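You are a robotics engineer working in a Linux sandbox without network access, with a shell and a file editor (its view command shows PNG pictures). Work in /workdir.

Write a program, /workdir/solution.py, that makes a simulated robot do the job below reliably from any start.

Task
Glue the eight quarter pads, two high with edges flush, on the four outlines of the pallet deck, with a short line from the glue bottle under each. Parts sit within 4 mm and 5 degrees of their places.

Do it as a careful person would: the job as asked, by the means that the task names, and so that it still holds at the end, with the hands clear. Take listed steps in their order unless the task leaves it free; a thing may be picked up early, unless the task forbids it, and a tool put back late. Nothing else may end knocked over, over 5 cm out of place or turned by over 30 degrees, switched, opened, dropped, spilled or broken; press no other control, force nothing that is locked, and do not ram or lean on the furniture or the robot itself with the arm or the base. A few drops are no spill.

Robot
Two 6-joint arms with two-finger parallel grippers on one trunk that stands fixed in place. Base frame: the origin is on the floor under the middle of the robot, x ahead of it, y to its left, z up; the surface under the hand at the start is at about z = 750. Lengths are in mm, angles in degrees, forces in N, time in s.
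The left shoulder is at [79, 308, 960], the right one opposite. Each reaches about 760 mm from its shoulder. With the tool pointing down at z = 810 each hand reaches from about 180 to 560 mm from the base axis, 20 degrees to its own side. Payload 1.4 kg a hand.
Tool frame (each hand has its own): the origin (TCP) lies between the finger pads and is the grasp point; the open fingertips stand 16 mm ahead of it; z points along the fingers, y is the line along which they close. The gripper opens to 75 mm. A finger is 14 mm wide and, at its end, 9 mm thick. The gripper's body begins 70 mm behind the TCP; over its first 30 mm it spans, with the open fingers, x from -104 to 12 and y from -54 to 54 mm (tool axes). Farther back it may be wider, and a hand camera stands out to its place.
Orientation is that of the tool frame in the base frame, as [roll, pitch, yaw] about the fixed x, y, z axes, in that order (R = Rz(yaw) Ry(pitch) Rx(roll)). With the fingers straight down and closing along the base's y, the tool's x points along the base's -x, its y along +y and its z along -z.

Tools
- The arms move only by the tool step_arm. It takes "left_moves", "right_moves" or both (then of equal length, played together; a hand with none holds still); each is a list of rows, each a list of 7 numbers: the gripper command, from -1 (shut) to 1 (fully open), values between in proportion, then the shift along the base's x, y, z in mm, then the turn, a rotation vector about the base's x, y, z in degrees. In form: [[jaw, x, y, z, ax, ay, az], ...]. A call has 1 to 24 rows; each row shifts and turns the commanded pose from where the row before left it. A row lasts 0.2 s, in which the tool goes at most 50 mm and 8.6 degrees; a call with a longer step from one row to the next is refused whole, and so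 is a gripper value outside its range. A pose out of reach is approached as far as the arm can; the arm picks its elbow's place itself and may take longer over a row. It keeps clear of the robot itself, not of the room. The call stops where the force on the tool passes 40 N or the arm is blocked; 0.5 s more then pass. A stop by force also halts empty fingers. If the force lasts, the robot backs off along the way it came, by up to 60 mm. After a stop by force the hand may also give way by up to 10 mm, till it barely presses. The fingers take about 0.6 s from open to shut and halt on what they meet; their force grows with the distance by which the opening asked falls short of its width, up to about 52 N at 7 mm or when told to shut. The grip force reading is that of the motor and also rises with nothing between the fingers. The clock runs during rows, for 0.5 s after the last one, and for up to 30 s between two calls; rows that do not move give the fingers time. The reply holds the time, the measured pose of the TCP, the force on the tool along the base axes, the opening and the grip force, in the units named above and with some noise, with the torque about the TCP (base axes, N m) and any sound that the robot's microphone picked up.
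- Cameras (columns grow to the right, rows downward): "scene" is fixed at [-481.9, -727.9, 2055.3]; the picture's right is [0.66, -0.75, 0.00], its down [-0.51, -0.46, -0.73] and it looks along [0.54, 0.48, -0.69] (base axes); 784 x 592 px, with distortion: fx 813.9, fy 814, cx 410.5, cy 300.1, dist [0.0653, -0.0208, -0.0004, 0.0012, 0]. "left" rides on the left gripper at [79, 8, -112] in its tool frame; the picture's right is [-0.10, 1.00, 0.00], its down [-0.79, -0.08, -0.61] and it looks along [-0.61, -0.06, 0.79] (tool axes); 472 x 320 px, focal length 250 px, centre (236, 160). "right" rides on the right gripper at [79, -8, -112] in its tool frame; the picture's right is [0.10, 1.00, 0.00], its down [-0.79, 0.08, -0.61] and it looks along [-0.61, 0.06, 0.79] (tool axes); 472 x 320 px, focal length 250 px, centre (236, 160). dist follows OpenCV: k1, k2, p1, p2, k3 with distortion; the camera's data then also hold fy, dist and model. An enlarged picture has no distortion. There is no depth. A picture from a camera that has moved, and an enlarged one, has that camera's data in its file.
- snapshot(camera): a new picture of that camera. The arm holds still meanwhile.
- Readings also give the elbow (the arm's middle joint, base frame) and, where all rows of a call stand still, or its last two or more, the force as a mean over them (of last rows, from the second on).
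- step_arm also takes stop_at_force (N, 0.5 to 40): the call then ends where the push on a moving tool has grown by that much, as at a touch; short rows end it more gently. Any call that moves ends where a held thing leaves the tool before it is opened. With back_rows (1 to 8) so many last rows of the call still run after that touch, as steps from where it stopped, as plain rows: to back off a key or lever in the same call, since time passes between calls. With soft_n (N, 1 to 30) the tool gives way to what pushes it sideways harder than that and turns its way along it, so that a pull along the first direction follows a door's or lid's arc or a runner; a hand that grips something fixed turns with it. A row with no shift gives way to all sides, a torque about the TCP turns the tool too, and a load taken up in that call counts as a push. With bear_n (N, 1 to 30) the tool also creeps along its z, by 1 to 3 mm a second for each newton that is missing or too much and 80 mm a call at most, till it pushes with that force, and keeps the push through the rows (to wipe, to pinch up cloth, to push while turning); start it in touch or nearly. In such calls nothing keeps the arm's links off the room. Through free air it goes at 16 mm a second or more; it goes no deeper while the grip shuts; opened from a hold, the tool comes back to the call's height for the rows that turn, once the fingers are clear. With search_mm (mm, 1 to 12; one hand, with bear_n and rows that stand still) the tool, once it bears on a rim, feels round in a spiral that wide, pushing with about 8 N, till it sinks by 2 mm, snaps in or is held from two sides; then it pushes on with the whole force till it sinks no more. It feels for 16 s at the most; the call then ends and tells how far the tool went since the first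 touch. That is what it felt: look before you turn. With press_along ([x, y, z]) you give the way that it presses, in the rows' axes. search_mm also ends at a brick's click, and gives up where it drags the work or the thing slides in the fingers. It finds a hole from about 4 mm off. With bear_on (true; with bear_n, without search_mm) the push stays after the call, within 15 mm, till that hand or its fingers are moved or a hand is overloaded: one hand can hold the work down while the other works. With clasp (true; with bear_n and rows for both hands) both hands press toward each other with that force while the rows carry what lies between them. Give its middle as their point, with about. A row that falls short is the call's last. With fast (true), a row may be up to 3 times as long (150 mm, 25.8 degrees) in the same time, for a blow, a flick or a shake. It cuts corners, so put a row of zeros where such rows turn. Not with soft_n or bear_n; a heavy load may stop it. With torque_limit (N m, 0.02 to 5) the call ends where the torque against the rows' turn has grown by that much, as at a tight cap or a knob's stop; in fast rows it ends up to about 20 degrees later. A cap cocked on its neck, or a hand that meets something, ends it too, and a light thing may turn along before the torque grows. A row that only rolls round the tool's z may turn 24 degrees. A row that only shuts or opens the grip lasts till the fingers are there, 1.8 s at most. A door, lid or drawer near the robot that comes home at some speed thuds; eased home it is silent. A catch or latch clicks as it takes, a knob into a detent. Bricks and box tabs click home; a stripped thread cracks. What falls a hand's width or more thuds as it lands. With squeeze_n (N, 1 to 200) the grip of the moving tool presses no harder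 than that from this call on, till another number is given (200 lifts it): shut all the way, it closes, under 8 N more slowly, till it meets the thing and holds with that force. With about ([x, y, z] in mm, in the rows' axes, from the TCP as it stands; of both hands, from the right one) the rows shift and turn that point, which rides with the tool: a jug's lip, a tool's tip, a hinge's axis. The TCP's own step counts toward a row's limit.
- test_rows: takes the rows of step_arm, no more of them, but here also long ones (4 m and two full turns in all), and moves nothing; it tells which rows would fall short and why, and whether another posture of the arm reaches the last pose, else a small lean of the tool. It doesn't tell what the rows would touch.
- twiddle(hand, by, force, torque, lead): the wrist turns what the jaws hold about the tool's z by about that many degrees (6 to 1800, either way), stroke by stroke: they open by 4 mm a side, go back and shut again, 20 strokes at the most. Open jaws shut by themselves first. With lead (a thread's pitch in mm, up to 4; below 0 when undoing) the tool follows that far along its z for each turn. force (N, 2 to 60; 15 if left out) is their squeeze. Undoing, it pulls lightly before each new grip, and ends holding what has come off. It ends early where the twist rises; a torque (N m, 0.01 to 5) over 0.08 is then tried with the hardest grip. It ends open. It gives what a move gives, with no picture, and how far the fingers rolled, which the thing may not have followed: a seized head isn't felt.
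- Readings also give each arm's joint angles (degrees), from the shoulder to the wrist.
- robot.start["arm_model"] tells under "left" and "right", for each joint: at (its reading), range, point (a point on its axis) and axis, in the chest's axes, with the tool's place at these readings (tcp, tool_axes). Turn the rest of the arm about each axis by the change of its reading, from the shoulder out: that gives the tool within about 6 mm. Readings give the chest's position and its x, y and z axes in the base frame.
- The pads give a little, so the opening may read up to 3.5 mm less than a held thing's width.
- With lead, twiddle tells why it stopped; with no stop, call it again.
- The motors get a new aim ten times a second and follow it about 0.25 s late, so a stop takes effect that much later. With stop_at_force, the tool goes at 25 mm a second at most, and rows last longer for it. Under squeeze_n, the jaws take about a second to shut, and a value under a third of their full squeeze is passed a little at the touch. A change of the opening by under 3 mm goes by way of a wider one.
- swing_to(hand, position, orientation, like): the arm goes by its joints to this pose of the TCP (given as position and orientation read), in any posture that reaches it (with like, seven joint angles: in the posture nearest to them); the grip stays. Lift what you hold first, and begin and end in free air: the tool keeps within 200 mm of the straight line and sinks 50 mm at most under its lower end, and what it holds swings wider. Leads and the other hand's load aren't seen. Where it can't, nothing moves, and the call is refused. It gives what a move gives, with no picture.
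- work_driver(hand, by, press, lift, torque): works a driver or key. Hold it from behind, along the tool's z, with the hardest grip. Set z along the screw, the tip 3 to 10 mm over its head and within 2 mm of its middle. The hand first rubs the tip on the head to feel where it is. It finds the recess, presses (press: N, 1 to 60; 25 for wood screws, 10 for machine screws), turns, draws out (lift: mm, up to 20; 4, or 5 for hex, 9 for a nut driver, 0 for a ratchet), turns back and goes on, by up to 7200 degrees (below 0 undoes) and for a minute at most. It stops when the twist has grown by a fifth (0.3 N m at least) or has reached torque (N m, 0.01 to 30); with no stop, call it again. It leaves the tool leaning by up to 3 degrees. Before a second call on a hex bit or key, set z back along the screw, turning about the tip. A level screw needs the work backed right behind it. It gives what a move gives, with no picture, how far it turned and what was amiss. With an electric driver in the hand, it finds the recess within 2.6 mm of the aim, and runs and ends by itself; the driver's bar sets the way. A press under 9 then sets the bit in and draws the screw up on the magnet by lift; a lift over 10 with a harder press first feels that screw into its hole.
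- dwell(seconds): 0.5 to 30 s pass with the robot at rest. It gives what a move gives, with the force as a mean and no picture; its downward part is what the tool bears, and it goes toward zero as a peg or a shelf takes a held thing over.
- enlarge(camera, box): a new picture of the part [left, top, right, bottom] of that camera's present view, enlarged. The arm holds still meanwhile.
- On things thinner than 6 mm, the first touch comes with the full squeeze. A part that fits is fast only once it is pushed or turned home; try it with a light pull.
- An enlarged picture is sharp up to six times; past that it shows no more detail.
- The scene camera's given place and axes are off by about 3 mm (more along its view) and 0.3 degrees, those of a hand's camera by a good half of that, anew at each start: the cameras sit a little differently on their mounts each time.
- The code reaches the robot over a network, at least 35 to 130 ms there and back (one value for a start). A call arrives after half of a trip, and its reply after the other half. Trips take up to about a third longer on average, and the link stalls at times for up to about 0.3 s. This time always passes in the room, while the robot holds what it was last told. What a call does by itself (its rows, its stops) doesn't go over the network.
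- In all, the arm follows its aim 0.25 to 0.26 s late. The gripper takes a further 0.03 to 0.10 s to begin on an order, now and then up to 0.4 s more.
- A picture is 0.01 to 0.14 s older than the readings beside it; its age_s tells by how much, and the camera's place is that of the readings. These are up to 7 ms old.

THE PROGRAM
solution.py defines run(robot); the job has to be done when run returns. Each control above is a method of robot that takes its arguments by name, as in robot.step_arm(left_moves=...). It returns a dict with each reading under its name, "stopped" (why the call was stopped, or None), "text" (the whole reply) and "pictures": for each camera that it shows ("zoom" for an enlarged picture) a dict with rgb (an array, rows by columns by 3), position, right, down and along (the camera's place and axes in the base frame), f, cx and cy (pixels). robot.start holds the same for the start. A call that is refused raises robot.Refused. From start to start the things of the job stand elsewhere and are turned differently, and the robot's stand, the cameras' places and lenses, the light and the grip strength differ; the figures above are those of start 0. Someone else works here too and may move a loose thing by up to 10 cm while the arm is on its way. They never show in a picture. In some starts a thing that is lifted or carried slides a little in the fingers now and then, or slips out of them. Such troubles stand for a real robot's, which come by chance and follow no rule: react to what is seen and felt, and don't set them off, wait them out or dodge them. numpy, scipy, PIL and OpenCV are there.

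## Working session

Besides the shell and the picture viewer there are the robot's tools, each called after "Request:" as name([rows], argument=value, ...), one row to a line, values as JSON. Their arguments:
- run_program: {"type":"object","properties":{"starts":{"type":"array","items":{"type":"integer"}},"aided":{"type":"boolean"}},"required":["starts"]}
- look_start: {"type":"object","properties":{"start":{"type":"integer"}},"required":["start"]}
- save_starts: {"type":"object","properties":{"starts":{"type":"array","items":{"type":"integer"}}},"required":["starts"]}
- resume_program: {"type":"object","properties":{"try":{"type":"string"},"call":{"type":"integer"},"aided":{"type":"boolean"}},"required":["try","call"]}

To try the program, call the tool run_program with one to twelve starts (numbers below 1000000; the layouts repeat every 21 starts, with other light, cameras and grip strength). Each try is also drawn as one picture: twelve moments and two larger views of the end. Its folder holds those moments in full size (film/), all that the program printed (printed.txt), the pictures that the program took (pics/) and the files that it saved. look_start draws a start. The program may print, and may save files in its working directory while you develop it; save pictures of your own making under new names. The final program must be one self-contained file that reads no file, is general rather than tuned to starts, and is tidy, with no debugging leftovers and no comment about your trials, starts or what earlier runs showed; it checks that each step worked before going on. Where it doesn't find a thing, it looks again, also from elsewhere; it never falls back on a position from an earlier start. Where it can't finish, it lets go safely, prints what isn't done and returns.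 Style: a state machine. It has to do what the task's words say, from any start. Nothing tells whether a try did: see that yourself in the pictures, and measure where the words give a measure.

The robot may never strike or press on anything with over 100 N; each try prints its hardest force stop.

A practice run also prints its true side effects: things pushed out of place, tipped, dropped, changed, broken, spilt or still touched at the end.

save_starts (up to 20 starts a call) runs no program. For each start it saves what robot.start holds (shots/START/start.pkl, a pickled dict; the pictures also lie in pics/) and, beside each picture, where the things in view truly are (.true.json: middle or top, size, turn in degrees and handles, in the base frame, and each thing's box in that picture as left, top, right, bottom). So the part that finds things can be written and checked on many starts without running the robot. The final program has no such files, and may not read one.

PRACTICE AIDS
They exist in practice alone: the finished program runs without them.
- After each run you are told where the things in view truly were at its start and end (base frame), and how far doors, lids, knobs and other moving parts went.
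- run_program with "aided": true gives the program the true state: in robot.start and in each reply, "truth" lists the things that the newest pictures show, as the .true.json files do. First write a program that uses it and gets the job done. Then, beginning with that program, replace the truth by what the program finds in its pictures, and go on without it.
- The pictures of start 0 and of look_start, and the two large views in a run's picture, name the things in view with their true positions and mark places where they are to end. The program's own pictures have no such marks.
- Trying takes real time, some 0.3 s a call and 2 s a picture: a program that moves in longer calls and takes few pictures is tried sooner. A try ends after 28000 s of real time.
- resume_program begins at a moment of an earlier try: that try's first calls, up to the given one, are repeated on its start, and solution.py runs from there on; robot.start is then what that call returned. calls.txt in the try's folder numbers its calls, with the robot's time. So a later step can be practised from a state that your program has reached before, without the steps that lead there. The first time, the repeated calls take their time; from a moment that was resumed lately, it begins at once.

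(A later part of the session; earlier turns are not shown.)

Request:
run_program(starts=[160,161,162,163,164,165,166,167,168,169,170,171])

```text
start 160: the program ran to its end; ended at 923 s after 517 calls; force stops 0; side effects: none; picture: runs/059_start160/film.png
truly, at the start (base frame, mm): quarter pad middle [389.0, -256.0, 765.0], turned 164.0 degrees; quarter pad middle [323.0, 408.0, 765.0], turned 98.0 degrees; quarter pad middle [364.0, -111.0, 765.0], turned 63.0 degrees; quarter pad middle [411.0, 394.0, 765.0], turned -92.0 degrees; quarter pad middle [604.0, -227.0, 765.0], turned 29.0 degrees; quarter pad middle [493.0, 389.0, 765.0], turned -84.0 degrees; quarter pad middle [609.0, -66.0, 765.0], turned -87.0 degrees; quarter pad middle [508.0, 489.0, 765.0], turned 1.0 degrees; short wall middle [314.0, 655.0, 808.0], turned -90.0 degrees; short wall middle [347.0, 655.0, 808.0], turned -90.0 degrees; white divider middle [380.0, 655.0, 800.0], turned -90.0 degrees; long wall middle [413.0, 655.0, 808.0], turned -90.0 degrees; corner protector middle [445.0, -452.0, 830.0], turned 10.0 degrees; long wall middle [446.0, 655.0, 808.0], turned -90.0 degrees; corner post middle [545.0, 590.0, 821.0], turned 180.0 degrees; corner post middle [545.0, 650.0, 821.0], turned 90.0 degrees
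truly, at the end (base frame, mm): quarter pad middle [353.0, 32.0, 819.0], turned -90.0 degrees; quarter pad middle [353.0, 31.0, 789.0], turned 90.0 degrees; quarter pad middle [476.0, 30.0, 788.0], turned 90.0 degrees; quarter pad middle [355.0, 207.0, 819.0], turned 90.0 degrees; quarter pad middle [476.0, 32.0, 819.0], turned -90.0 degrees; short wall middle [314.0, 655.0, 808.0], turned -90.0 degrees; short wall middle [347.0, 655.0, 808.0], turned -90.0 degrees; corner protector middle [445.0, -452.0, 830.0], turned 10.0 degrees; white divider middle [380.0, 655.0, 800.0], turned -90.0 degrees; long wall middle [413.0, 655.0, 808.0], turned -90.0 degrees; long wall middle [446.0, 655.0, 808.0], turned -90.0 degrees; skew-cut single-ply offcut middle [572.0, -642.0, 925.0], turned 51.0 degrees; corner post middle [545.0, 590.0, 821.0], turned 180.0 degrees; corner post middle [545.0, 650.0, 821.0], turned 90.0 degrees
return_bottle: the bottle doesn't go down into its holder
All eight pads are glued on.
cpu 72 time 923

start 161: the program ran to its end; ended at 933 s after 481 calls; force stops 0; side effects: none; picture: runs/059_start161/film.png
truly, at the start (base frame, mm): quarter pad middle [323.0, -153.0, 765.0], turned -108.0 degrees; quarter pad middle [331.0, 416.0, 765.0], turned 67.0 degrees; quarter pad middle [448.0, -265.0, 765.0], turned 111.0 degrees; quarter pad middle [352.0, 291.0, 765.0], turned -39.0 degrees; quarter pad middle [643.0, -300.0, 765.0], turned 150.0 degrees; quarter pad middle [457.0, 436.0, 765.0], turned -138.0 degrees; quarter pad middle [606.0, -184.0, 765.0], turned 36.0 degrees; quarter pad middle [637.0, 361.0, 765.0], turned -53.0 degrees; short wall middle [314.0, 605.0, 808.0], turned -90.0 degrees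; short wall middle [347.0, 605.0, 808.0], turned -90.0 degrees; white divider middle [380.0, 605.0, 800.0], turned -90.0 degrees; long wall middle [413.0, 605.0, 808.0], turned -90.0 degrees; long wall middle [446.0, 605.0, 808.0], turned -90.0 degrees; corner post middle [545.0, 540.0, 821.0], turned 180.0 degrees; corner protector middle [445.0, -502.0, 830.0], turned 10.0 degrees; corner post middle [545.0, 600.0, 821.0], turned 90.0 degrees
truly, at the end (base frame, mm): quarter pad middle [476.0, 159.0, 788.0], turned -90.0 degrees; quarter pad middle [477.0, 159.0, 818.0], turned -90.0 degrees; quarter pad middle [353.0, -17.0, 788.0], turned -90.0 degrees; quarter pad middle [353.0, 159.0, 788.0], turned -90.0 degrees; quarter pad middle [353.0, -16.0, 818.0], turned -90.0 degrees; quarter pad middle [476.0, -17.0, 789.0], turned 90.0 degrees; quarter pad middle [476.0, -17.0, 819.0], turned 90.0 degrees; quarter pad middle [353.0, 159.0, 818.0], turned -90.0 degrees; short wall middle [347.0, 605.0, 808.0], turned -90.0 degrees; white divider middle [380.0, 605.0, 800.0], turned -90.0 degrees; corner protector middle [445.0, -502.0, 830.0], turned 10.0 degrees; long wall middle [413.0, 605.0, 808.0], turned -90.0 degrees; long wall middle [446.0, 605.0, 808.0], turned -90.0 degrees; corner post middle [545.0, 540.0, 821.0], turned 180.0 degrees; corner post middle [545.0, 600.0, 821.0], turned 90.0 degrees; skew-cut single-ply offcut middle [572.0, -692.0, 925.0], turned 51.0 degrees
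All eight pads are glued on.
cpu 75 time 933

start 162: the program ran to its end; ended at 896 s after 482 calls; force stops 0; side effects: none; picture: runs/059_start162/film.png
truly, at the start (base frame, mm): quarter pad middle [315.0, -100.0, 765.0], turned -73.0 degrees; quarter pad middle [332.0, 525.0, 765.0], turned -94.0 degrees; quarter pad middle [404.0, -106.0, 765.0], turned -83.0 degrees; quarter pad middle [602.0, 599.0, 765.0], turned -87.0 degrees; quarter pad middle [489.0, -144.0, 765.0], turned -95.0 degrees; quarter pad middle [495.0, 486.0, 765.0], turned -9.0 degrees; quarter pad middle [650.0, -89.0, 765.0], turned 124.0 degrees; quarter pad middle [644.0, 388.0, 765.0], turned -116.0 degrees; corner protector middle [445.0, -352.0, 830.0], turned 10.0 degrees; pallet deck middle [415.0, 220.0, 765.0], turned -90.0 degrees; short wall middle [314.0, 755.0, 808.0], turned -90.0 degrees; short wall middle [347.0, 755.0, 808.0], turned -90.0 degrees; white divider middle [380.0, 755.0, 800.0], turned -90.0 degrees; long wall middle [413.0, 755.0, 808.0], turned -90.0 degrees; long wall middle [446.0, 755.0, 808.0], turned -90.0 degrees; corner post middle [545.0, 690.0, 821.0], turned 180.0 degrees
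truly, at the end (base frame, mm): quarter pad middle [477.0, 308.0, 789.0], turned 90.0 degrees; quarter pad middle [354.0, 308.0, 788.0], turned -90.0 degrees; quarter pad middle [477.0, 132.0, 788.0], turned -90.0 degrees; quarter pad middle [477.0, 131.0, 818.0], turned 90.0 degrees; quarter pad middle [353.0, 132.0, 819.0], turned 90.0 degrees; quarter pad middle [353.0, 133.0, 788.0], turned -90.0 degrees; quarter pad middle [354.0, 308.0, 819.0], turned -90.0 degrees; quarter pad middle [478.0, 308.0, 819.0], turned 90.0 degrees; short wall middle [314.0, 755.0, 808.0], turned -90.0 degrees; corner protector middle [445.0, -352.0, 830.0], turned 10.0 degrees; short wall middle [347.0, 755.0, 808.0], turned -90.0 degrees; white divider middle [380.0, 755.0, 800.0], turned -90.0 degrees; long wall middle [413.0, 755.0, 808.0], turned -90.0 degrees; skew-cut single-ply offcut middle [572.0, -542.0, 925.0], turned 51.0 degrees; long wall middle [446.0, 755.0, 808.0], turned -90.0 degrees
All eight pads are glued on.
cpu 93 time 896

start 163: the program ran to its end; ended at 930 s after 507 calls; force stops 0; side effects: none; picture: runs/059_start163/film.png
truly, at the start (base frame, mm): quarter pad middle [353.0, -215.0, 765.0], turned -91.0 degrees; quarter pad middle [366.0, 278.0, 765.0], turned -2.0 degrees; quarter pad middle [421.0, -339.0, 765.0], turned 91.0 degrees; quarter pad middle [461.0, 376.0, 765.0], turned -88.0 degrees; quarter pad middle [498.0, -217.0, 765.0], turned 81.0 degrees; quarter pad middle [587.0, 333.0, 765.0], turned 114.0 degrees; quarter pad middle [643.0, -226.0, 765.0], turned -108.0 degrees; quarter pad middle [629.0, 195.0, 765.0], turned -84.0 degrees; short wall middle [364.0, 555.0, 808.0], turned -90.0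 degrees; short wall middle [397.0, 555.0, 808.0], turned -90.0 degrees; white divider middle [430.0, 555.0, 800.0], turned -90.0 degrees; long wall middle [463.0, 555.0, 808.0], turned -90.0 degrees; long wall middle [496.0, 555.0, 808.0], turned -90.0 degrees; corner protector middle [495.0, -552.0, 830.0], turned 10.0 degrees; corner post middle [595.0, 490.0, 821.0], turned 180.0 degrees; corner post middle [595.0, 550.0, 821.0], turned 90.0 degrees
truly, at the end (base frame, mm): quarter pad middle [526.0, -68.0, 789.0], turned -90.0 degrees; quarter pad middle [404.0, 107.0, 788.0], turned -90.0 degrees; quarter pad middle [527.0, -68.0, 819.0], turned -90.0 degrees; quarter pad middle [528.0, 108.0, 788.0], turned -90.0 degrees; quarter pad middle [404.0, -70.0, 789.0], turned 90.0 degrees; quarter pad middle [404.0, 107.0, 819.0], turned 90.0 degrees; quarter pad middle [404.0, -69.0, 819.0], turned 90.0 degrees; quarter pad middle [528.0, 108.0, 819.0], turned -90.0 degrees; short wall middle [364.0, 555.0, 808.0], turned -90.0 degrees; short wall middle [397.0, 555.0, 808.0], turned -90.0 degrees; white divider middle [430.0, 555.0, 800.0], turned -90.0 degrees; corner protector middle [495.0, -552.0, 830.0], turned 10.0 degrees; long wall middle [463.0, 555.0, 808.0], turned -90.0 degrees; long wall middle [496.0, 555.0, 808.0], turned -90.0 degrees
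All eight pads are glued on.
cpu 76 time 930

start 164: the program ran to its end; ended at 1079 s after 645 calls; force stops 0; side effects: none; picture: runs/059_start164/film.png
truly, at the start (base frame, mm): quarter pad middle [481.0, -167.0, 765.0], turned 11.0 degrees; quarter pad middle [351.0, 396.0, 765.0], turned 174.0 degrees; quarter pad middle [729.0, 87.0, 765.0], turned 25.0 degrees; quarter pad middle [362.0, 524.0, 765.0], turned -128.0 degrees; quarter pad middle [342.0, -93.0, 765.0], turned 26.0 degrees; quarter pad middle [587.0, 322.0, 765.0], turned -74.0 degrees; quarter pad middle [595.0, -189.0, 765.0], turned 88.0 degrees; quarter pad middle [530.0, 495.0, 765.0], turned -170.0 degrees; corner protector middle [445.0, -402.0, 830.0], turned 10.0 degrees; short wall middle [314.0, 705.0, 808.0], turned -90.0 degrees; short wall middle [347.0, 705.0, 808.0], turned -90.0 degrees; white divider middle [380.0, 705.0, 800.0], turned -90.0 degrees; long wall middle [413.0, 705.0, 808.0], turned -90.0 degrees; long wall middle [446.0, 705.0, 808.0], turned -90.0 degrees; corner post middle [545.0, 640.0, 821.0], turned 180.0 degrees; pallet deck middle [415.0, 170.0, 765.0], turned -90.0 degrees
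truly, at the end (base frame, mm): quarter pad middle [356.0, 82.0, 788.0], turned 91.0 degrees; quarter pad middle [354.0, 258.0, 788.0], turned 90.0 degrees; quarter pad middle [478.0, 258.0, 819.0], turned 90.0 degrees; quarter pad middle [478.0, 83.0, 788.0], turned 90.0 degrees; quarter pad middle [353.0, 259.0, 819.0], turned 90.0 degrees; quarter pad middle [478.0, 258.0, 789.0], turned -89.0 degrees; quarter pad middle [477.0, 83.0, 818.0], turned 90.0 degrees; quarter pad middle [354.0, 82.0, 819.0], turned 90.0 degrees; short wall middle [314.0, 705.0, 808.0], turned -90.0 degrees; short wall middle [347.0, 705.0, 808.0], turned -90.0 degrees; corner protector middle [445.0, -402.0, 830.0], turned 10.0 degrees; white divider middle [380.0, 705.0, 800.0], turned -90.0 degrees; long wall middle [413.0, 705.0, 808.0], turned -90.0 degrees; long wall middle [446.0, 705.0, 808.0], turned -90.0 degrees; skew-cut single-ply offcut middle [572.0, -592.0, 925.0], turned 51.0 degrees; corner post middle [545.0, 640.0, 821.0], turned 180.0 degrees
All eight pads are glued on.
cpu 96 time 1079

start 165: the program ran to its end; ended at 1045 s after 587 calls; force stops 0; side effects: none; picture: runs/059_start165/film.png
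truly, at the start (base frame, mm): quarter pad middle [312.0, -137.0, 765.0], turned -106.0 degrees; quarter pad middle [321.0, 442.0, 765.0], turned -88.0 degrees; quarter pad middle [426.0, -181.0, 765.0], turned -88.0 degrees; quarter pad middle [410.0, 347.0, 765.0], turned -80.0 degrees; quarter pad middle [504.0, -161.0, 765.0], turned -85.0 degrees; quarter pad middle [654.0, 143.0, 765.0], turned 121.0 degrees; quarter pad middle [724.0, -8.0, 765.0], turned -96.0 degrees; quarter pad middle [524.0, 458.0, 765.0], turned 9.0 degrees; short wall middle [314.0, 655.0, 808.0], turned -90.0 degrees; short wall middle [347.0, 655.0, 808.0], turned -90.0 degrees; white divider middle [380.0, 655.0, 800.0], turned -90.0 degrees; long wall middle [413.0, 655.0, 808.0], turned -90.0 degrees; long wall middle [446.0, 655.0, 808.0], turned -90.0 degrees; corner protector middle [445.0, -452.0, 830.0], turned 10.0 degrees; corner post middle [545.0, 590.0, 821.0], turned 180.0 degrees; corner post middle [545.0, 650.0, 821.0], turned 90.0 degrees
truly, at the end (base frame, mm): quarter pad middle [353.0, 32.0, 789.0], turned -90.0 degrees; quarter pad middle [353.0, 210.0, 819.0], turned 90.0 degrees; quarter pad middle [354.0, 34.0, 820.0], turned -90.0 degrees; quarter pad middle [353.0, 209.0, 789.0], turned 90.0 degrees; quarter pad middle [477.0, 33.0, 788.0], turned -90.0 degrees; quarter pad middle [478.0, 209.0, 819.0], turned -90.0 degrees; quarter pad middle [476.0, 32.0, 819.0], turned -90.0 degrees; quarter pad middle [477.0, 209.0, 788.0], turned -90.0 degrees; short wall middle [314.0, 655.0, 808.0], turned -90.0 degrees; corner protector middle [445.0, -452.0, 830.0], turned 10.0 degrees; short wall middle [347.0, 655.0, 808.0], turned -90.0 degrees; white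 divider middle [380.0, 655.0, 800.0], turned -90.0 degrees; long wall middle [413.0, 655.0, 808.0], turned -90.0 degrees; long wall middle [446.0, 655.0, 808.0], turned -90.0 degrees; skew-cut single-ply offcut middle [572.0, -642.0, 925.0], turned 51.0 degrees
All eight pads are glued on.
cpu 85 time 1045

start 166: the program ran to its end; ended at 865 s after 463 calls; force stops 0; side effects: none; picture: runs/059_start166/film.png
truly, at the start (base frame, mm): quarter pad middle [321.0, -128.0, 765.0], turned 124.0 degrees; quarter pad middle [327.0, 440.0, 765.0], turned -78.0 degrees; quarter pad middle [455.0, -162.0, 765.0], turned 26.0 degrees; quarter pad middle [417.0, 443.0, 765.0], turned -91.0 degrees; quarter pad middle [656.0, -252.0, 765.0], turned -126.0 degrees; quarter pad middle [555.0, 392.0, 765.0], turned -76.0 degrees; quarter pad middle [631.0, -102.0, 765.0], turned -126.0 degrees; quarter pad middle [603.0, 243.0, 765.0], turned -97.0 degrees; corner protector middle [445.0, -452.0, 830.0], turned 10.0 degrees; short wall middle [314.0, 655.0, 808.0], turned -90.0 degrees; short wall middle [347.0, 655.0, 808.0], turned -90.0 degrees; white divider middle [380.0, 655.0, 800.0], turned -90.0 degrees; long wall middle [413.0, 655.0, 808.0], turned -90.0 degrees; long wall middle [446.0, 655.0, 808.0], turned -90.0 degrees; foam-tipped glue bottle middle [595.0, 30.0, 839.0], turned -90.0 degrees; corner post middle [545.0, 650.0, 821.0], turned 90.0 degrees
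truly, at the end (base frame, mm): quarter pad middle [354.0, 34.0, 789.0], turned -90.0 degrees; quarter pad middle [477.0, 210.0, 789.0], turned -90.0 degrees; quarter pad middle [354.0, 34.0, 819.0], turned 90.0 degrees; quarter pad middle [477.0, 33.0, 788.0], turned 90.0 degrees; quarter pad middle [478.0, 210.0, 819.0], turned 90.0 degrees; quarter pad middle [353.0, 210.0, 788.0], turned 90.0 degrees; quarter pad middle [477.0, 32.0, 819.0], turned -90.0 degrees; quarter pad middle [354.0, 210.0, 819.0], turned 90.0 degrees; short wall middle [314.0, 655.0, 808.0], turned -90.0 degrees; short wall middle [347.0, 655.0, 808.0], turned -90.0 degrees; corner protector middle [445.0, -452.0, 830.0], turned 10.0 degrees; white divider middle [380.0, 655.0, 800.0], turned -90.0 degrees; long wall middle [413.0, 655.0, 808.0], turned -90.0 degrees; long wall middle [446.0, 655.0, 808.0], turned -90.0 degrees; skew-cut single-ply offcut middle [572.0, -642.0, 925.0], turned 51.0 degrees; corner post middle [545.0, 590.0, 821.0], turned 180.0 degrees
All eight pads are glued on.
cpu 73 time 865

start 167: the program ran to its end; ended at 821 s after 456 calls; force stops 0; side effects: none; picture: runs/059_start167/film.png
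truly, at the start (base frame, mm): quarter pad middle [339.0, -94.0, 765.0], turned -92.0 degrees; quarter pad middle [312.0, 532.0, 765.0], turned 152.0 degrees; quarter pad middle [420.0, -105.0, 765.0], turned -95.0 degrees; quarter pad middle [332.0, 405.0, 765.0], turned -90.0 degrees; quarter pad middle [514.0, -92.0, 765.0], turned -105.0 degrees; quarter pad middle [594.0, 214.0, 765.0], turned 90.0 degrees; quarter pad middle [713.0, -81.0, 765.0], turned -136.0 degrees; quarter pad middle [495.0, 466.0, 765.0], turned 169.0 degrees; short wall middle [314.0, 705.0, 808.0], turned -90.0 degrees; short wall middle [347.0, 705.0, 808.0], turned -90.0 degrees; white divider middle [380.0, 705.0, 800.0], turned -90.0 degrees; long wall middle [413.0, 705.0, 808.0], turned -90.0 degrees; long wall middle [446.0, 705.0, 808.0], turned -90.0 degrees; corner protector middle [445.0, -402.0, 830.0], turned 10.0 degrees; corner post middle [545.0, 640.0, 821.0], turned 180.0 degrees; pallet deck middle [415.0, 170.0, 765.0], turned -90.0 degrees
truly, at the end (base frame, mm): quarter pad middle [478.0, 259.0, 788.0], turned -90.0 degrees; quarter pad middle [355.0, 259.0, 819.0], turned 90.0 degrees; quarter pad middle [477.0, 81.0, 819.0], turned -90.0 degrees; quarter pad middle [355.0, 259.0, 788.0], turned 90.0 degrees; quarter pad middle [354.0, 83.0, 788.0], turned -90.0 degrees; quarter pad middle [478.0, 259.0, 819.0], turned -90.0 degrees; quarter pad middle [354.0, 83.0, 818.0], turned 90.0 degrees; quarter pad middle [477.0, 82.0, 788.0], turned 90.0 degrees; short wall middle [314.0, 705.0, 808.0], turned -90.0 degrees; short wall middle [347.0, 705.0, 808.0], turned -90.0 degrees; corner protector middle [445.0, -402.0, 830.0], turned 10.0 degrees; white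 divider middle [380.0, 705.0, 800.0], turned -90.0 degrees; long wall middle [413.0, 705.0, 808.0], turned -90.0 degrees; long wall middle [446.0, 705.0, 808.0], turned -90.0 degrees; skew-cut single-ply offcut middle [572.0, -592.0, 925.0], turned 51.0 degrees; corner post middle [545.0, 640.0, 821.0], turned 180.0 degrees
All eight pads are glued on.
cpu 71 time 820

start 168: the program ran to its end; ended at 1087 s after 571 calls; force stops 0; side effects: none; picture: runs/059_start168/film.png
truly, at the start (base frame, mm): quarter pad middle [353.0, -152.0, 765.0], turned 53.0 degrees; quarter pad middle [382.0, 396.0, 765.0], turned -126.0 degrees; quarter pad middle [452.0, -242.0, 765.0], turned 92.0 degrees; quarter pad middle [637.0, 153.0, 765.0], turned 180.0 degrees; quarter pad middle [550.0, -166.0, 765.0], turned -70.0 degrees; quarter pad middle [515.0, 412.0, 765.0], turned 123.0 degrees; quarter pad middle [694.0, -111.0, 765.0], turned 11.0 degrees; quarter pad middle [634.0, 294.0, 765.0], turned 85.0 degrees; short wall middle [364.0, 655.0, 808.0], turned -90.0 degrees; short wall middle [397.0, 655.0, 808.0], turned -90.0 degrees; white divider middle [430.0, 655.0, 800.0], turned -90.0 degrees; long wall middle [463.0, 655.0, 808.0], turned -90.0 degrees; corner protector middle [495.0, -452.0, 830.0], turned 10.0 degrees; long wall middle [496.0, 655.0, 808.0], turned -90.0 degrees; corner post middle [595.0, 590.0, 821.0], turned 180.0 degrees; pallet deck middle [465.0, 120.0, 765.0], turned -90.0 degrees
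truly, at the end (base frame, mm): quarter pad middle [405.0, 32.0, 819.0], turned 90.0 degrees; quarter pad middle [406.0, 209.0, 789.0], turned 90.0 degrees; quarter pad middle [406.0, 32.0, 788.0], turned -90.0 degrees; quarter pad middle [526.0, 34.0, 788.0], turned 90.0 degrees; quarter pad middle [527.0, 34.0, 819.0], turned 90.0 degrees; quarter pad middle [527.0, 208.0, 788.0], turned -90.0 degrees; quarter pad middle [527.0, 209.0, 818.0], turned -90.0 degrees; quarter pad middle [405.0, 209.0, 819.0], turned -90.0 degrees; long wall middle [463.0, 655.0, 808.0], turned -90.0 degrees; corner protector middle [495.0, -452.0, 830.0], turned 10.0 degrees; long wall middle [496.0, 655.0, 808.0], turned -90.0 degrees
All eight pads are glued on.
cpu 104 time 1087

start 169: the program ran to its end; ended at 809 s after 437 calls; force stops 0; side effects: none; picture: runs/059_start169/film.png
truly, at the start (base frame, mm): quarter pad middle [310.0, -164.0, 765.0], turned -19.0 degrees; quarter pad middle [299.0, 409.0, 765.0], turned -85.0 degrees; quarter pad middle [423.0, -177.0, 765.0], turned -88.0 degrees; quarter pad middle [377.0, 374.0, 765.0], turned -86.0 degrees; quarter pad middle [534.0, -126.0, 765.0], turned -118.0 degrees; quarter pad middle [619.0, 269.0, 765.0], turned -87.0 degrees; quarter pad middle [637.0, -94.0, 765.0], turned 86.0 degrees; quarter pad middle [497.0, 416.0, 765.0], turned 115.0 degrees; short wall middle [314.0, 655.0, 808.0], turned -90.0 degrees; short wall middle [347.0, 655.0, 808.0], turned -90.0 degrees; white divider middle [380.0, 655.0, 800.0], turned -90.0 degrees; long wall middle [413.0, 655.0, 808.0], turned -90.0 degrees; corner protector middle [445.0, -452.0, 830.0], turned 10.0 degrees; long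 wall middle [446.0, 655.0, 808.0], turned -90.0 degrees; corner post middle [545.0, 590.0, 821.0], turned 180.0 degrees; corner post middle [545.0, 650.0, 821.0], turned 90.0 degrees
truly, at the end (base frame, mm): quarter pad middle [353.0, 32.0, 789.0], turned 90.0 degrees; quarter pad middle [354.0, 208.0, 819.0], turned 90.0 degrees; quarter pad middle [353.0, 32.0, 819.0], turned -90.0 degrees; quarter pad middle [355.0, 209.0, 788.0], turned 90.0 degrees; quarter pad middle [476.0, 31.0, 789.0], turned -90.0 degrees; quarter pad middle [478.0, 209.0, 819.0], turned -90.0 degrees; quarter pad middle [476.0, 32.0, 819.0], turned 90.0 degrees; quarter pad middle [478.0, 209.0, 788.0], turned 90.0 degrees; short wall middle [314.0, 655.0, 808.0], turned -90.0 degrees; short wall middle [347.0, 655.0, 808.0], turned -90.0 degrees; corner protector middle [445.0, -452.0, 830.0], turned 10.0 degrees; white divider middle [380.0, 655.0, 800.0], turned -90.0 degrees; long wall middle [413.0, 655.0, 808.0], turned -90.0 degrees; long wall middle [446.0, 655.0, 808.0], turned -90.0 degrees; skew-cut single-ply offcut middle [572.0, -642.0, 925.0], turned 51.0 degrees; corner post middle [545.0, 590.0, 821.0], turned 180.0 degrees
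All eight pads are glued on.
cpu 70 time 809

start 170: the program ran to its end; ended at 801 s after 435 calls; force stops 0; side effects: none; picture: runs/059_start170/film.png
truly, at the start (base frame, mm): quarter pad middle [310.0, -187.0, 765.0], turned 136.0 degrees; quarter pad middle [307.0, 505.0, 765.0], turned 40.0 degrees; quarter pad middle [423.0, -108.0, 765.0], turned -85.0 degrees; quarter pad middle [425.0, 451.0, 765.0], turned -105.0 degrees; quarter pad middle [502.0, -101.0, 765.0], turned -88.0 degrees; quarter pad middle [607.0, 195.0, 765.0], turned -67.0 degrees; quarter pad middle [614.0, -50.0, 765.0], turned -172.0 degrees; quarter pad middle [601.0, 424.0, 765.0], turned 33.0 degrees; corner protector middle [445.0, -402.0, 830.0], turned 10.0 degrees; short wall middle [314.0, 705.0, 808.0], turned -90.0 degrees; short wall middle [347.0, 705.0, 808.0], turned -90.0 degrees; white divider middle [380.0, 705.0, 800.0], turned -90.0 degrees; long wall middle [413.0, 705.0, 808.0], turned -90.0 degrees; long wall middle [446.0, 705.0, 808.0], turned -90.0 degrees; pallet deck middle [415.0, 170.0, 765.0], turned -90.0 degrees; corner post middle [545.0, 640.0, 821.0], turned 180.0 degrees
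truly, at the end (base frame, mm): quarter pad middle [355.0, 82.0, 819.0], turned -90.0 degrees; quarter pad middle [479.0, 257.0, 818.0], turned -90.0 degrees; quarter pad middle [478.0, 257.0, 788.0], turned -90.0 degrees; quarter pad middle [355.0, 258.0, 788.0], turned 90.0 degrees; quarter pad middle [355.0, 81.0, 788.0], turned -90.0 degrees; quarter pad middle [479.0, 80.0, 819.0], turned -90.0 degrees; quarter pad middle [356.0, 257.0, 818.0], turned 90.0 degrees; quarter pad middle [477.0, 81.0, 788.0], turned -90.0 degrees; corner protector middle [445.0, -402.0, 830.0], turned 10.0 degrees; short wall middle [347.0, 705.0, 808.0], turned -90.0 degrees; white divider middle [380.0, 705.0, 800.0], turned -90.0 degrees; long wall middle [413.0, 705.0, 808.0], turned -90.0 degrees; long wall middle [446.0, 705.0, 808.0], turned -90.0 degrees; skew-cut single-ply offcut middle [572.0, -592.0, 925.0], turned 51.0 degrees; corner post middle [545.0, 640.0, 821.0], turned 180.0 degrees
All eight pads are glued on.
cpu 66 time 800

start 171: the program ran to its end; ended at 1424 s after 780 calls; force stops 0; side effects: none; picture: runs/059_start171/film.png
truly, at the start (base frame, mm): quarter pad middle [351.0, -212.0, 765.0], turned -87.0 degrees; quarter pad middle [382.0, 452.0, 765.0], turned 118.0 degrees; quarter pad middle [442.0, -180.0, 765.0], turned 107.0 degrees; quarter pad middle [662.0, 191.0, 765.0], turned 65.0 degrees; quarter pad middle [541.0, -122.0, 765.0], turned -88.0 degrees; quarter pad middle [507.0, 480.0, 765.0], turned 81.0 degrees; quarter pad middle [704.0, -144.0, 765.0], turned 78.0 degrees; quarter pad middle [667.0, 486.0, 765.0], turned 31.0 degrees; short wall middle [364.0, 655.0, 808.0], turned -90.0 degrees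; short wall middle [397.0, 655.0, 808.0], turned -90.0 degrees; white divider middle [430.0, 655.0, 800.0], turned -90.0 degrees; long wall middle [463.0, 655.0, 808.0], turned -90.0 degrees; corner protector middle [495.0, -452.0, 830.0], turned 10.0 degrees; long wall middle [496.0, 655.0, 808.0], turned -90.0 degrees; corner post middle [595.0, 590.0, 821.0], turned 180.0 degrees; pallet deck middle [465.0, 120.0, 765.0], turned -90.0 degrees
truly, at the end (base frame, mm): quarter pad middle [405.0, 32.0, 788.0], turned -90.0 degrees; quarter pad middle [404.0, 209.0, 788.0], turned 90.0 degrees; quarter pad middle [404.0, 31.0, 818.0], turned 90.0 degrees; quarter pad middle [528.0, 207.0, 819.0], turned 90.0 degrees; quarter pad middle [528.0, 32.0, 788.0], turned -90.0 degrees; quarter pad middle [527.0, 207.0, 789.0], turned 90.0 degrees; quarter pad middle [528.0, 33.0, 819.0], turned 91.0 degrees; quarter pad middle [404.0, 209.0, 819.0], turned -90.0 degrees; short wall middle [364.0, 655.0, 808.0], turned -90.0 degrees; short wall middle [397.0, 655.0, 808.0], turned -90.0 degrees; corner protector middle [495.0, -452.0, 830.0], turned 10.0 degrees; white divider middle [430.0, 655.0, 800.0], turned -90.0 degrees; long wall middle [463.0, 655.0, 808.0], turned -90.0 degrees; long wall middle [496.0, 655.0, 808.0], turned -90.0 degrees
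return_bottle: the bottle doesn't go down into its holder
All eight pads are glued on.
cpu 141 time 1424
```

```bash
cd /workdir/runs/059_start160; ls; grep -n "holder" -B28 -A14 trace.txt | cut -c1-220 | head -90
```

```text
calls.txt
film
film.png
log.pkl
log0200.pkl
log0400.pkl
pics
printed.txt
solution.py
states.pkl
trace.txt
views.pkl
126- 641.6 #359 == check_pad left
127- 641.6 #360   sight [-1.2  0.   0.7 -0.2  0.1 -0.1] 217 224 err 
128- 641.6 #360 == pick right [ 384. -263.] t10 b-0 r0 y-0 -> 3 6
129- 659.1 #368 == gauge_pad right
130- 659.1 #369   hand [-1.3   0.92 -1.24 -0.07 -0.06  0.03] 52.3 (88, 92)
131- 659.1 #369 == bring_pad right
132- 664.2 #371   sight [ 0.  -1.2 -0.   0.   0.  -0. ] 92 100 err [ 0.95 -0.67 47.07  0.02 -0.22 -0.01]
133- 666.7 #373   sight [-0.8 -1.2 -0.  -0.   0.  -0. ] 91 119 err [ 3.07 -1.76  9.97 -1.17 -0.99 -0.35]
134- 668.1 #374 == lower_pad right
135- 670.2 #377   sight [-0.4 -1.  -0.  -0.   0.   0. ] 92 95 err [ 0.89 -0.31  3.71 -0.54 -0.34 -0.15]
136- 673.8 #381   sight [ 0.1 -0.9 -0.  -0.   0.   0. ] 93 99 err [ 0.22  0.2  -0.09 -0.24  0.14 -0.3 ]
137- 673.8 #381 == fix_pad right
138- 687.2 #386 laid 3 [-0.22 -0.2  45.    0.    0.   -0.3 ]
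139- 687.2 #386 == check_pad right
140- 687.2 #387   sight [ 0.7 -0.8 -0.   0.2  0.2 -0.4] 142 170 err 
141- 687.2 #387 == pick left [507. 487.] t15 b-0 r9 y-0 -> [465. 441.] 101
142- 705.8 #395 == set_down left
143- 715.2 #403 == take_bottle right
144- 730.3 #410   hand [ 1.18  0.88 -1.21  0.41  1.37  0.15] 40.4 (43, 53)
145- 730.3 #410 == draw_lines right
146- 732.6 #412   hand [ 1.28  1.1  -1.26  0.66  1.51 -0.07] 40.4 (44, 54)
147- 745.9 #417 == return_bottle right
148- 748.2 #419   hand [ 0.88  1.04 -1.06  0.58  0.83  0.02] 40.4 (49, 54)
149- 757.9 #425   hand [ 0.79  0.93 -1.09  0.49  0.6   0.13] 40.4 (51, 53)
150- 765.3 #429   hand [ 1.27  0.83 -1.5   0.54  4.6   0.08] 40.3 (49, 53)
151- 776.5 #436   hand [ 1.08  0.98 -1.51  0.69  4.56 -0.01] 40.3 (45, 54)
152- 786.5 #442   hand [ 0.95  0.95 -1.62  0.7   9.28  0.01] 40.3 (47, 54)
153- 797.6 #449   hand [ 1.29  0.87 -1.79  0.63  9.91 -0.  ] 40.3 (42, 54)
154: 797.6 #449 !! trouble the bottle doesn't go down into its holder
155- 797.6 #449 == recover right
156- 800.8 #451 == return_bottle right
157- 802.7 #452   wide 11.4 [-3.6 -0.9 -9.8 -0.6  1.4  0.1] [0.1 0.7 0.5 0.3 0.1 0.2] [-0.  -0.3 -0.1  0.3 -0.2 -0.1]
158- 802.7 #453   hand [ 2.18  0.76 -2.47  0.81 10.64 -0.12] 40.3 (39, 54)
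159- 811.6 #458   hand [ 1.58  0.89 -2.18  0.8  12.38  0.06] 40.3 (43, 54)
160- 823.3 #465   hand [ 1.23  0.94 -2.05  0.77 14.33  0.11] 40.3 (42, 54)
161- 834.0 #472   hand [ 0.85  0.98 -1.83  0.69 14.18  0.24] 40.3 (50, 55)
162- 844.2 #478   hand [ 1.25  0.93 -2.33  0.76 16.75  0.14] 40.3 (48, 55)
163- 851.3 #482   hand [ 1.38  0.86 -2.49  0.71 16.92  0.22] 40.3 (29, 30)
164- 854.7 #485 == inspect_glue right
165- 857.8 #487   sight [-0.  -0.1  0.6 -0.2  0.1 -0.1] 266 276 err 
166- 857.8 #487   glue 71 963
167- 857.8 #487 == pick left [464. 440.] t20 b-0 r0 y-0 -> 1 15
168- 873.0 #495 == gauge_pad left
```

```bash
cd /workdir/dev; cat t77.py; cat x_run.py
```

```text
from util import *
run=sys.argv[1];L=log(run);lo,hi=map(int,sys.argv[2:4]);ims=[]
for i in range(lo,hi+1):
    n,k,r=L[i]
    if n=='snapshot': ims.append(bgr(r['pictures'][k['camera']],i));continue
    h=[x[:-6] for x in k if x.endswith('_moves')];h=h[0] if h else 'right';rows=np.array(k.get(h+'_moves',[[0]*7]))
    print(i,n,h,len(rows),'jaw',rows[0,0].round(2),rows[:,1:].sum(0),'->',r[h+'_position'],r[h+'_orientation'],'F',r[h+'_force'],'w',r[h+'_gripper_width'],r['stopped'] and r['stopped'][:40],re.findall(r'[Ss]ound[^\n]*',r['text']))
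show(ims,3)
import sys as _sys, time as _time, io as _io
_STATES="find_deck calibrate survey plan pull pick gauge_pad set_down bring_pad lower_pad fix_pad check_pad haul_deck locate_deck take_bottle draw_lines return_bottle inspect_glue recover seek_pad take_up_pad seek_bottle take_up_bottle".split()
_TR=[];_ST={};_OFF=[0]
def _trace(cls,name,show):
    f=getattr(cls,name)
    def g(*a,**k):
        r=f(*a,**k);show(r,*a,**k);return r
    g.__name__=name;setattr(cls,name,g)
def _say(*a): _TR.append(f'{_J.now:6.1f} #{len(_RB.log)-1} '+' '.join(str(x) for x in a))
class _P(_pickle.Pickler):
    def persistent_id(s,o):
        if o is _RB: return 'robot'
        if isinstance(o,type) and globals().get(o.__name__) is o: return o.__name__
        if isinstance(o,dict) and 'pictures' in o and 'text' in o: return None
class _U(_pickle.Unpickler):
    def persistent_load(s,n): return _RB if n=='robot' else globals()[n]
def _dump(job):
    keep=[a.reply for a in job.arms]
    for a in job.arms: a.reply={k:v for k,v in a.reply.items() if k!='pictures'}
    st=job.state;job.state=None;b=_io.BytesIO();_P(b).dump(job);job.state=st
    for a,r in zip(job.arms,keep): a.reply=r
    return b.getvalue()
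def _gn(g):
    y,r,t=Rotation.from_matrix((g@inv(pointing(0)))[:3,:3]).as_euler('ZXY',degrees=True);return f't{-t:.0f} b{-g[0,3]:.0f} r{r:.0f} y{y:.0f}'
def _wrap(name):
    f=getattr(Job,name)
    def g(s):
        t=s.task
        _ST[len(_RB.log)-1]=(name,_dump(s))
        if name!='plan': _say('==',name,s.arm.hand if not t else t.arm.hand, *( [t.start[:2,3].round(),_gn(t.grip),'->',(s.bench.spots.index(t.spot) if t.spot else t.goal[:2,3].round()),round(t.cost)] if name=='pick' else [t.pad.pose[:2,3].round(),t.force,(t.end-t.start)[:3,3].round(),t.length,round(t.cost)] if name=='pull' else []))
        n=len(t.spot.pads) if name=='fix_pad' else 0
        try: r=f(s)
        except Trouble as e: _say('!! trouble',e);raise
        if name=='survey': _say('pads',[(*p.pose[:2,3].round().astype(int).tolist(),p.hits) for p in s.bench.loose],'bottle',s.bench.bottle is not None and s.bench.bottle[:2,3])
        if name=='calibrate': _say('deck',untwist(s.bench.deck),len(s.sightings))
        if name=='pull': _say('pulled',untwist(t.pad.pose).round(),t.pad in s.bench.loose)
        if name=='fix_pad' and len(t.spot.pads)>n: _say('laid',s.bench.spots.index(t.spot),untwist(inv(t.spot.place)@nearer_end(t.spot.pads[-1],t.spot.place)))
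        return r
    g.__name__=name;setattr(Job,name,g)
for _n in [n for n in _STATES if hasattr(Job,n)]: _wrap(_n)
def _hand(r,v,g,*a):
    A=_J.arm;t=_J.task if A.holding=='pad' else _J.gluing
    _say('  hand',r and untwist(inv(v.tool)@r.pose@t.grip),round(A.opening,1),(_LF[0].found,_LF[0].shown))
def _tracef(name,show):
    f=globals()[name]
    def g(*a,**k):
        r=f(*a,**k);show(r,*a);return r
    globals()[name]=g
_tracef('fit_held_pad',_hand);_tracef('fit_held_bottle',_hand)
_trace(Arm,'take_back',lambda r,s,a,b:_say('  short',a,b,re.search(r'\((row.*?);',s.reply['text'])[1]))
def _sight(r,b,view,spot,*a,**k):
    e=''
    if r is not None and _J.arm.holding=='pad': e=untwist(inv(r@_J.task.goal)@view.tool@_J.arm.in_hand)
    _say('  sight',None if r is None else untwist(inv(b.deck@spot.place)@r@spot.place).round(1),_LF[0].found,_LF[0].shown,'err',e)
_LF=[None]
_trace(Bench,'find_deck_again',lambda r,b,*a:_say('  deck',r,untwist(inv(b.frame)@b.deck),_LF[0].found,_LF[0].shown))
_trace(Bench,'sight',_sight)
_tk=track
def track(*a,**k):
    _LF[0]=_tk(*a,**k);return _LF[0]
_fp=fit_pad
def fit_pad(v,g,*a,**k):
    r=_fp(v,g,*a,**k)
    if a and a[0][0] in (8,2): _say('  close',r and untwist(inv(g)@r.pose),_LF[0].found,_LF[0].shown)
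    return r
_go=glue_on
def glue_on(*a):
    r=_go(*a);_say('  glue',(r>1).sum(),r.sum());return r
_hs=follow_slide
def follow_slide(v,p):
    r=_hs(v,p)
    if r is not p: _say('  SLID',untwist(inv(p)@r))
    return r
_lk=Arm.look
_VS={}
def _look(s):
    v=_lk(s);_VS[len(_RB.log)-1]=dict(hand=s.hand,camera=v.camera,tool=v.tool,in_hand=_J.arm.in_hand,holding=_J.arm.holding,opening=s.opening,deck=_J.bench and _J.bench.deck,pads=_J.bench and [list(x.pads) for x in _J.bench.spots],bottle=_J.bench and _J.bench.bottle);return v
Arm.look=_look
def run(robot):
    global _J,_RB
    _RB=Logged(robot)
    if '_RESUME' in globals():
        import base64,zlib
        n,name,blob=_RESUME;_RB.log+=[('skip',{},{})]*n
        _J=_U(_io.BytesIO(zlib.decompress(base64.b64decode(blob)))).load()
        _J.state=getattr(_J,name)
        for o,d in [(_J,dict(landing=None,hauls=0,fallen=[]))]+[(a,dict(adrift=True)) for a in _J.arms]:
            for k,v in d.items(): o.__dict__.setdefault(k,v)
    else: _J=Job(_RB)
    try: (globals().get('main') or Job.run)(_J)
    finally:
        _RB.save();open('trace.txt','w').write('\n'.join(_TR)+'\n');_pickle.dump(_VS,open('views.pkl','wb'));_pickle.dump(_ST,open('states.pkl','wb'));print('cpu',round(_time.process_time()),'time',round(_J.now))
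_sr=search;_SR=[]
def search(*a):
    r=_sr(*a);_SR.append(r);return r
_ffp=find_fallen_pad
def find_fallen_pad(*a):
    _SR.clear();r=_ffp(*a);_say('  fallen',r is not None and untwist(inv(_J.bench.deck)@r).round(),np.round([x[1] for x in _SR],2));return r
_se=Arm.settle
def _settle(s,goal,within):
    try: _se(s,goal,within)
    finally:
        if apart(s.pose,goal)>4: _say('  settle miss',step_between(s.pose,goal)[:3].round(1))
Arm.settle=_settle
_fo=Arm.follow
def _follow(s,path,*a,**k):
    lead=s.lead;ad=s.adrift;_fo(s,path,*a,**k)
    if k.get('free') and not ad:
        d=step_between(*s.chain.forward(np.array([s.q,path[-1]+lead])));n=norm(d*[1,1,1,3,3,3])
        if n>8: _say('  RESYNC' if not s.lead.any() else '  wide',round(n,1),d.round(1),(path[-1]-s.q).round(1),lead.round(1))
Arm.follow=_follow
_trace(Job,'deck_came_along',lambda r,s:_say('  CAME' if r else '  free',_LF[0].found,_LF[0].shown))
```

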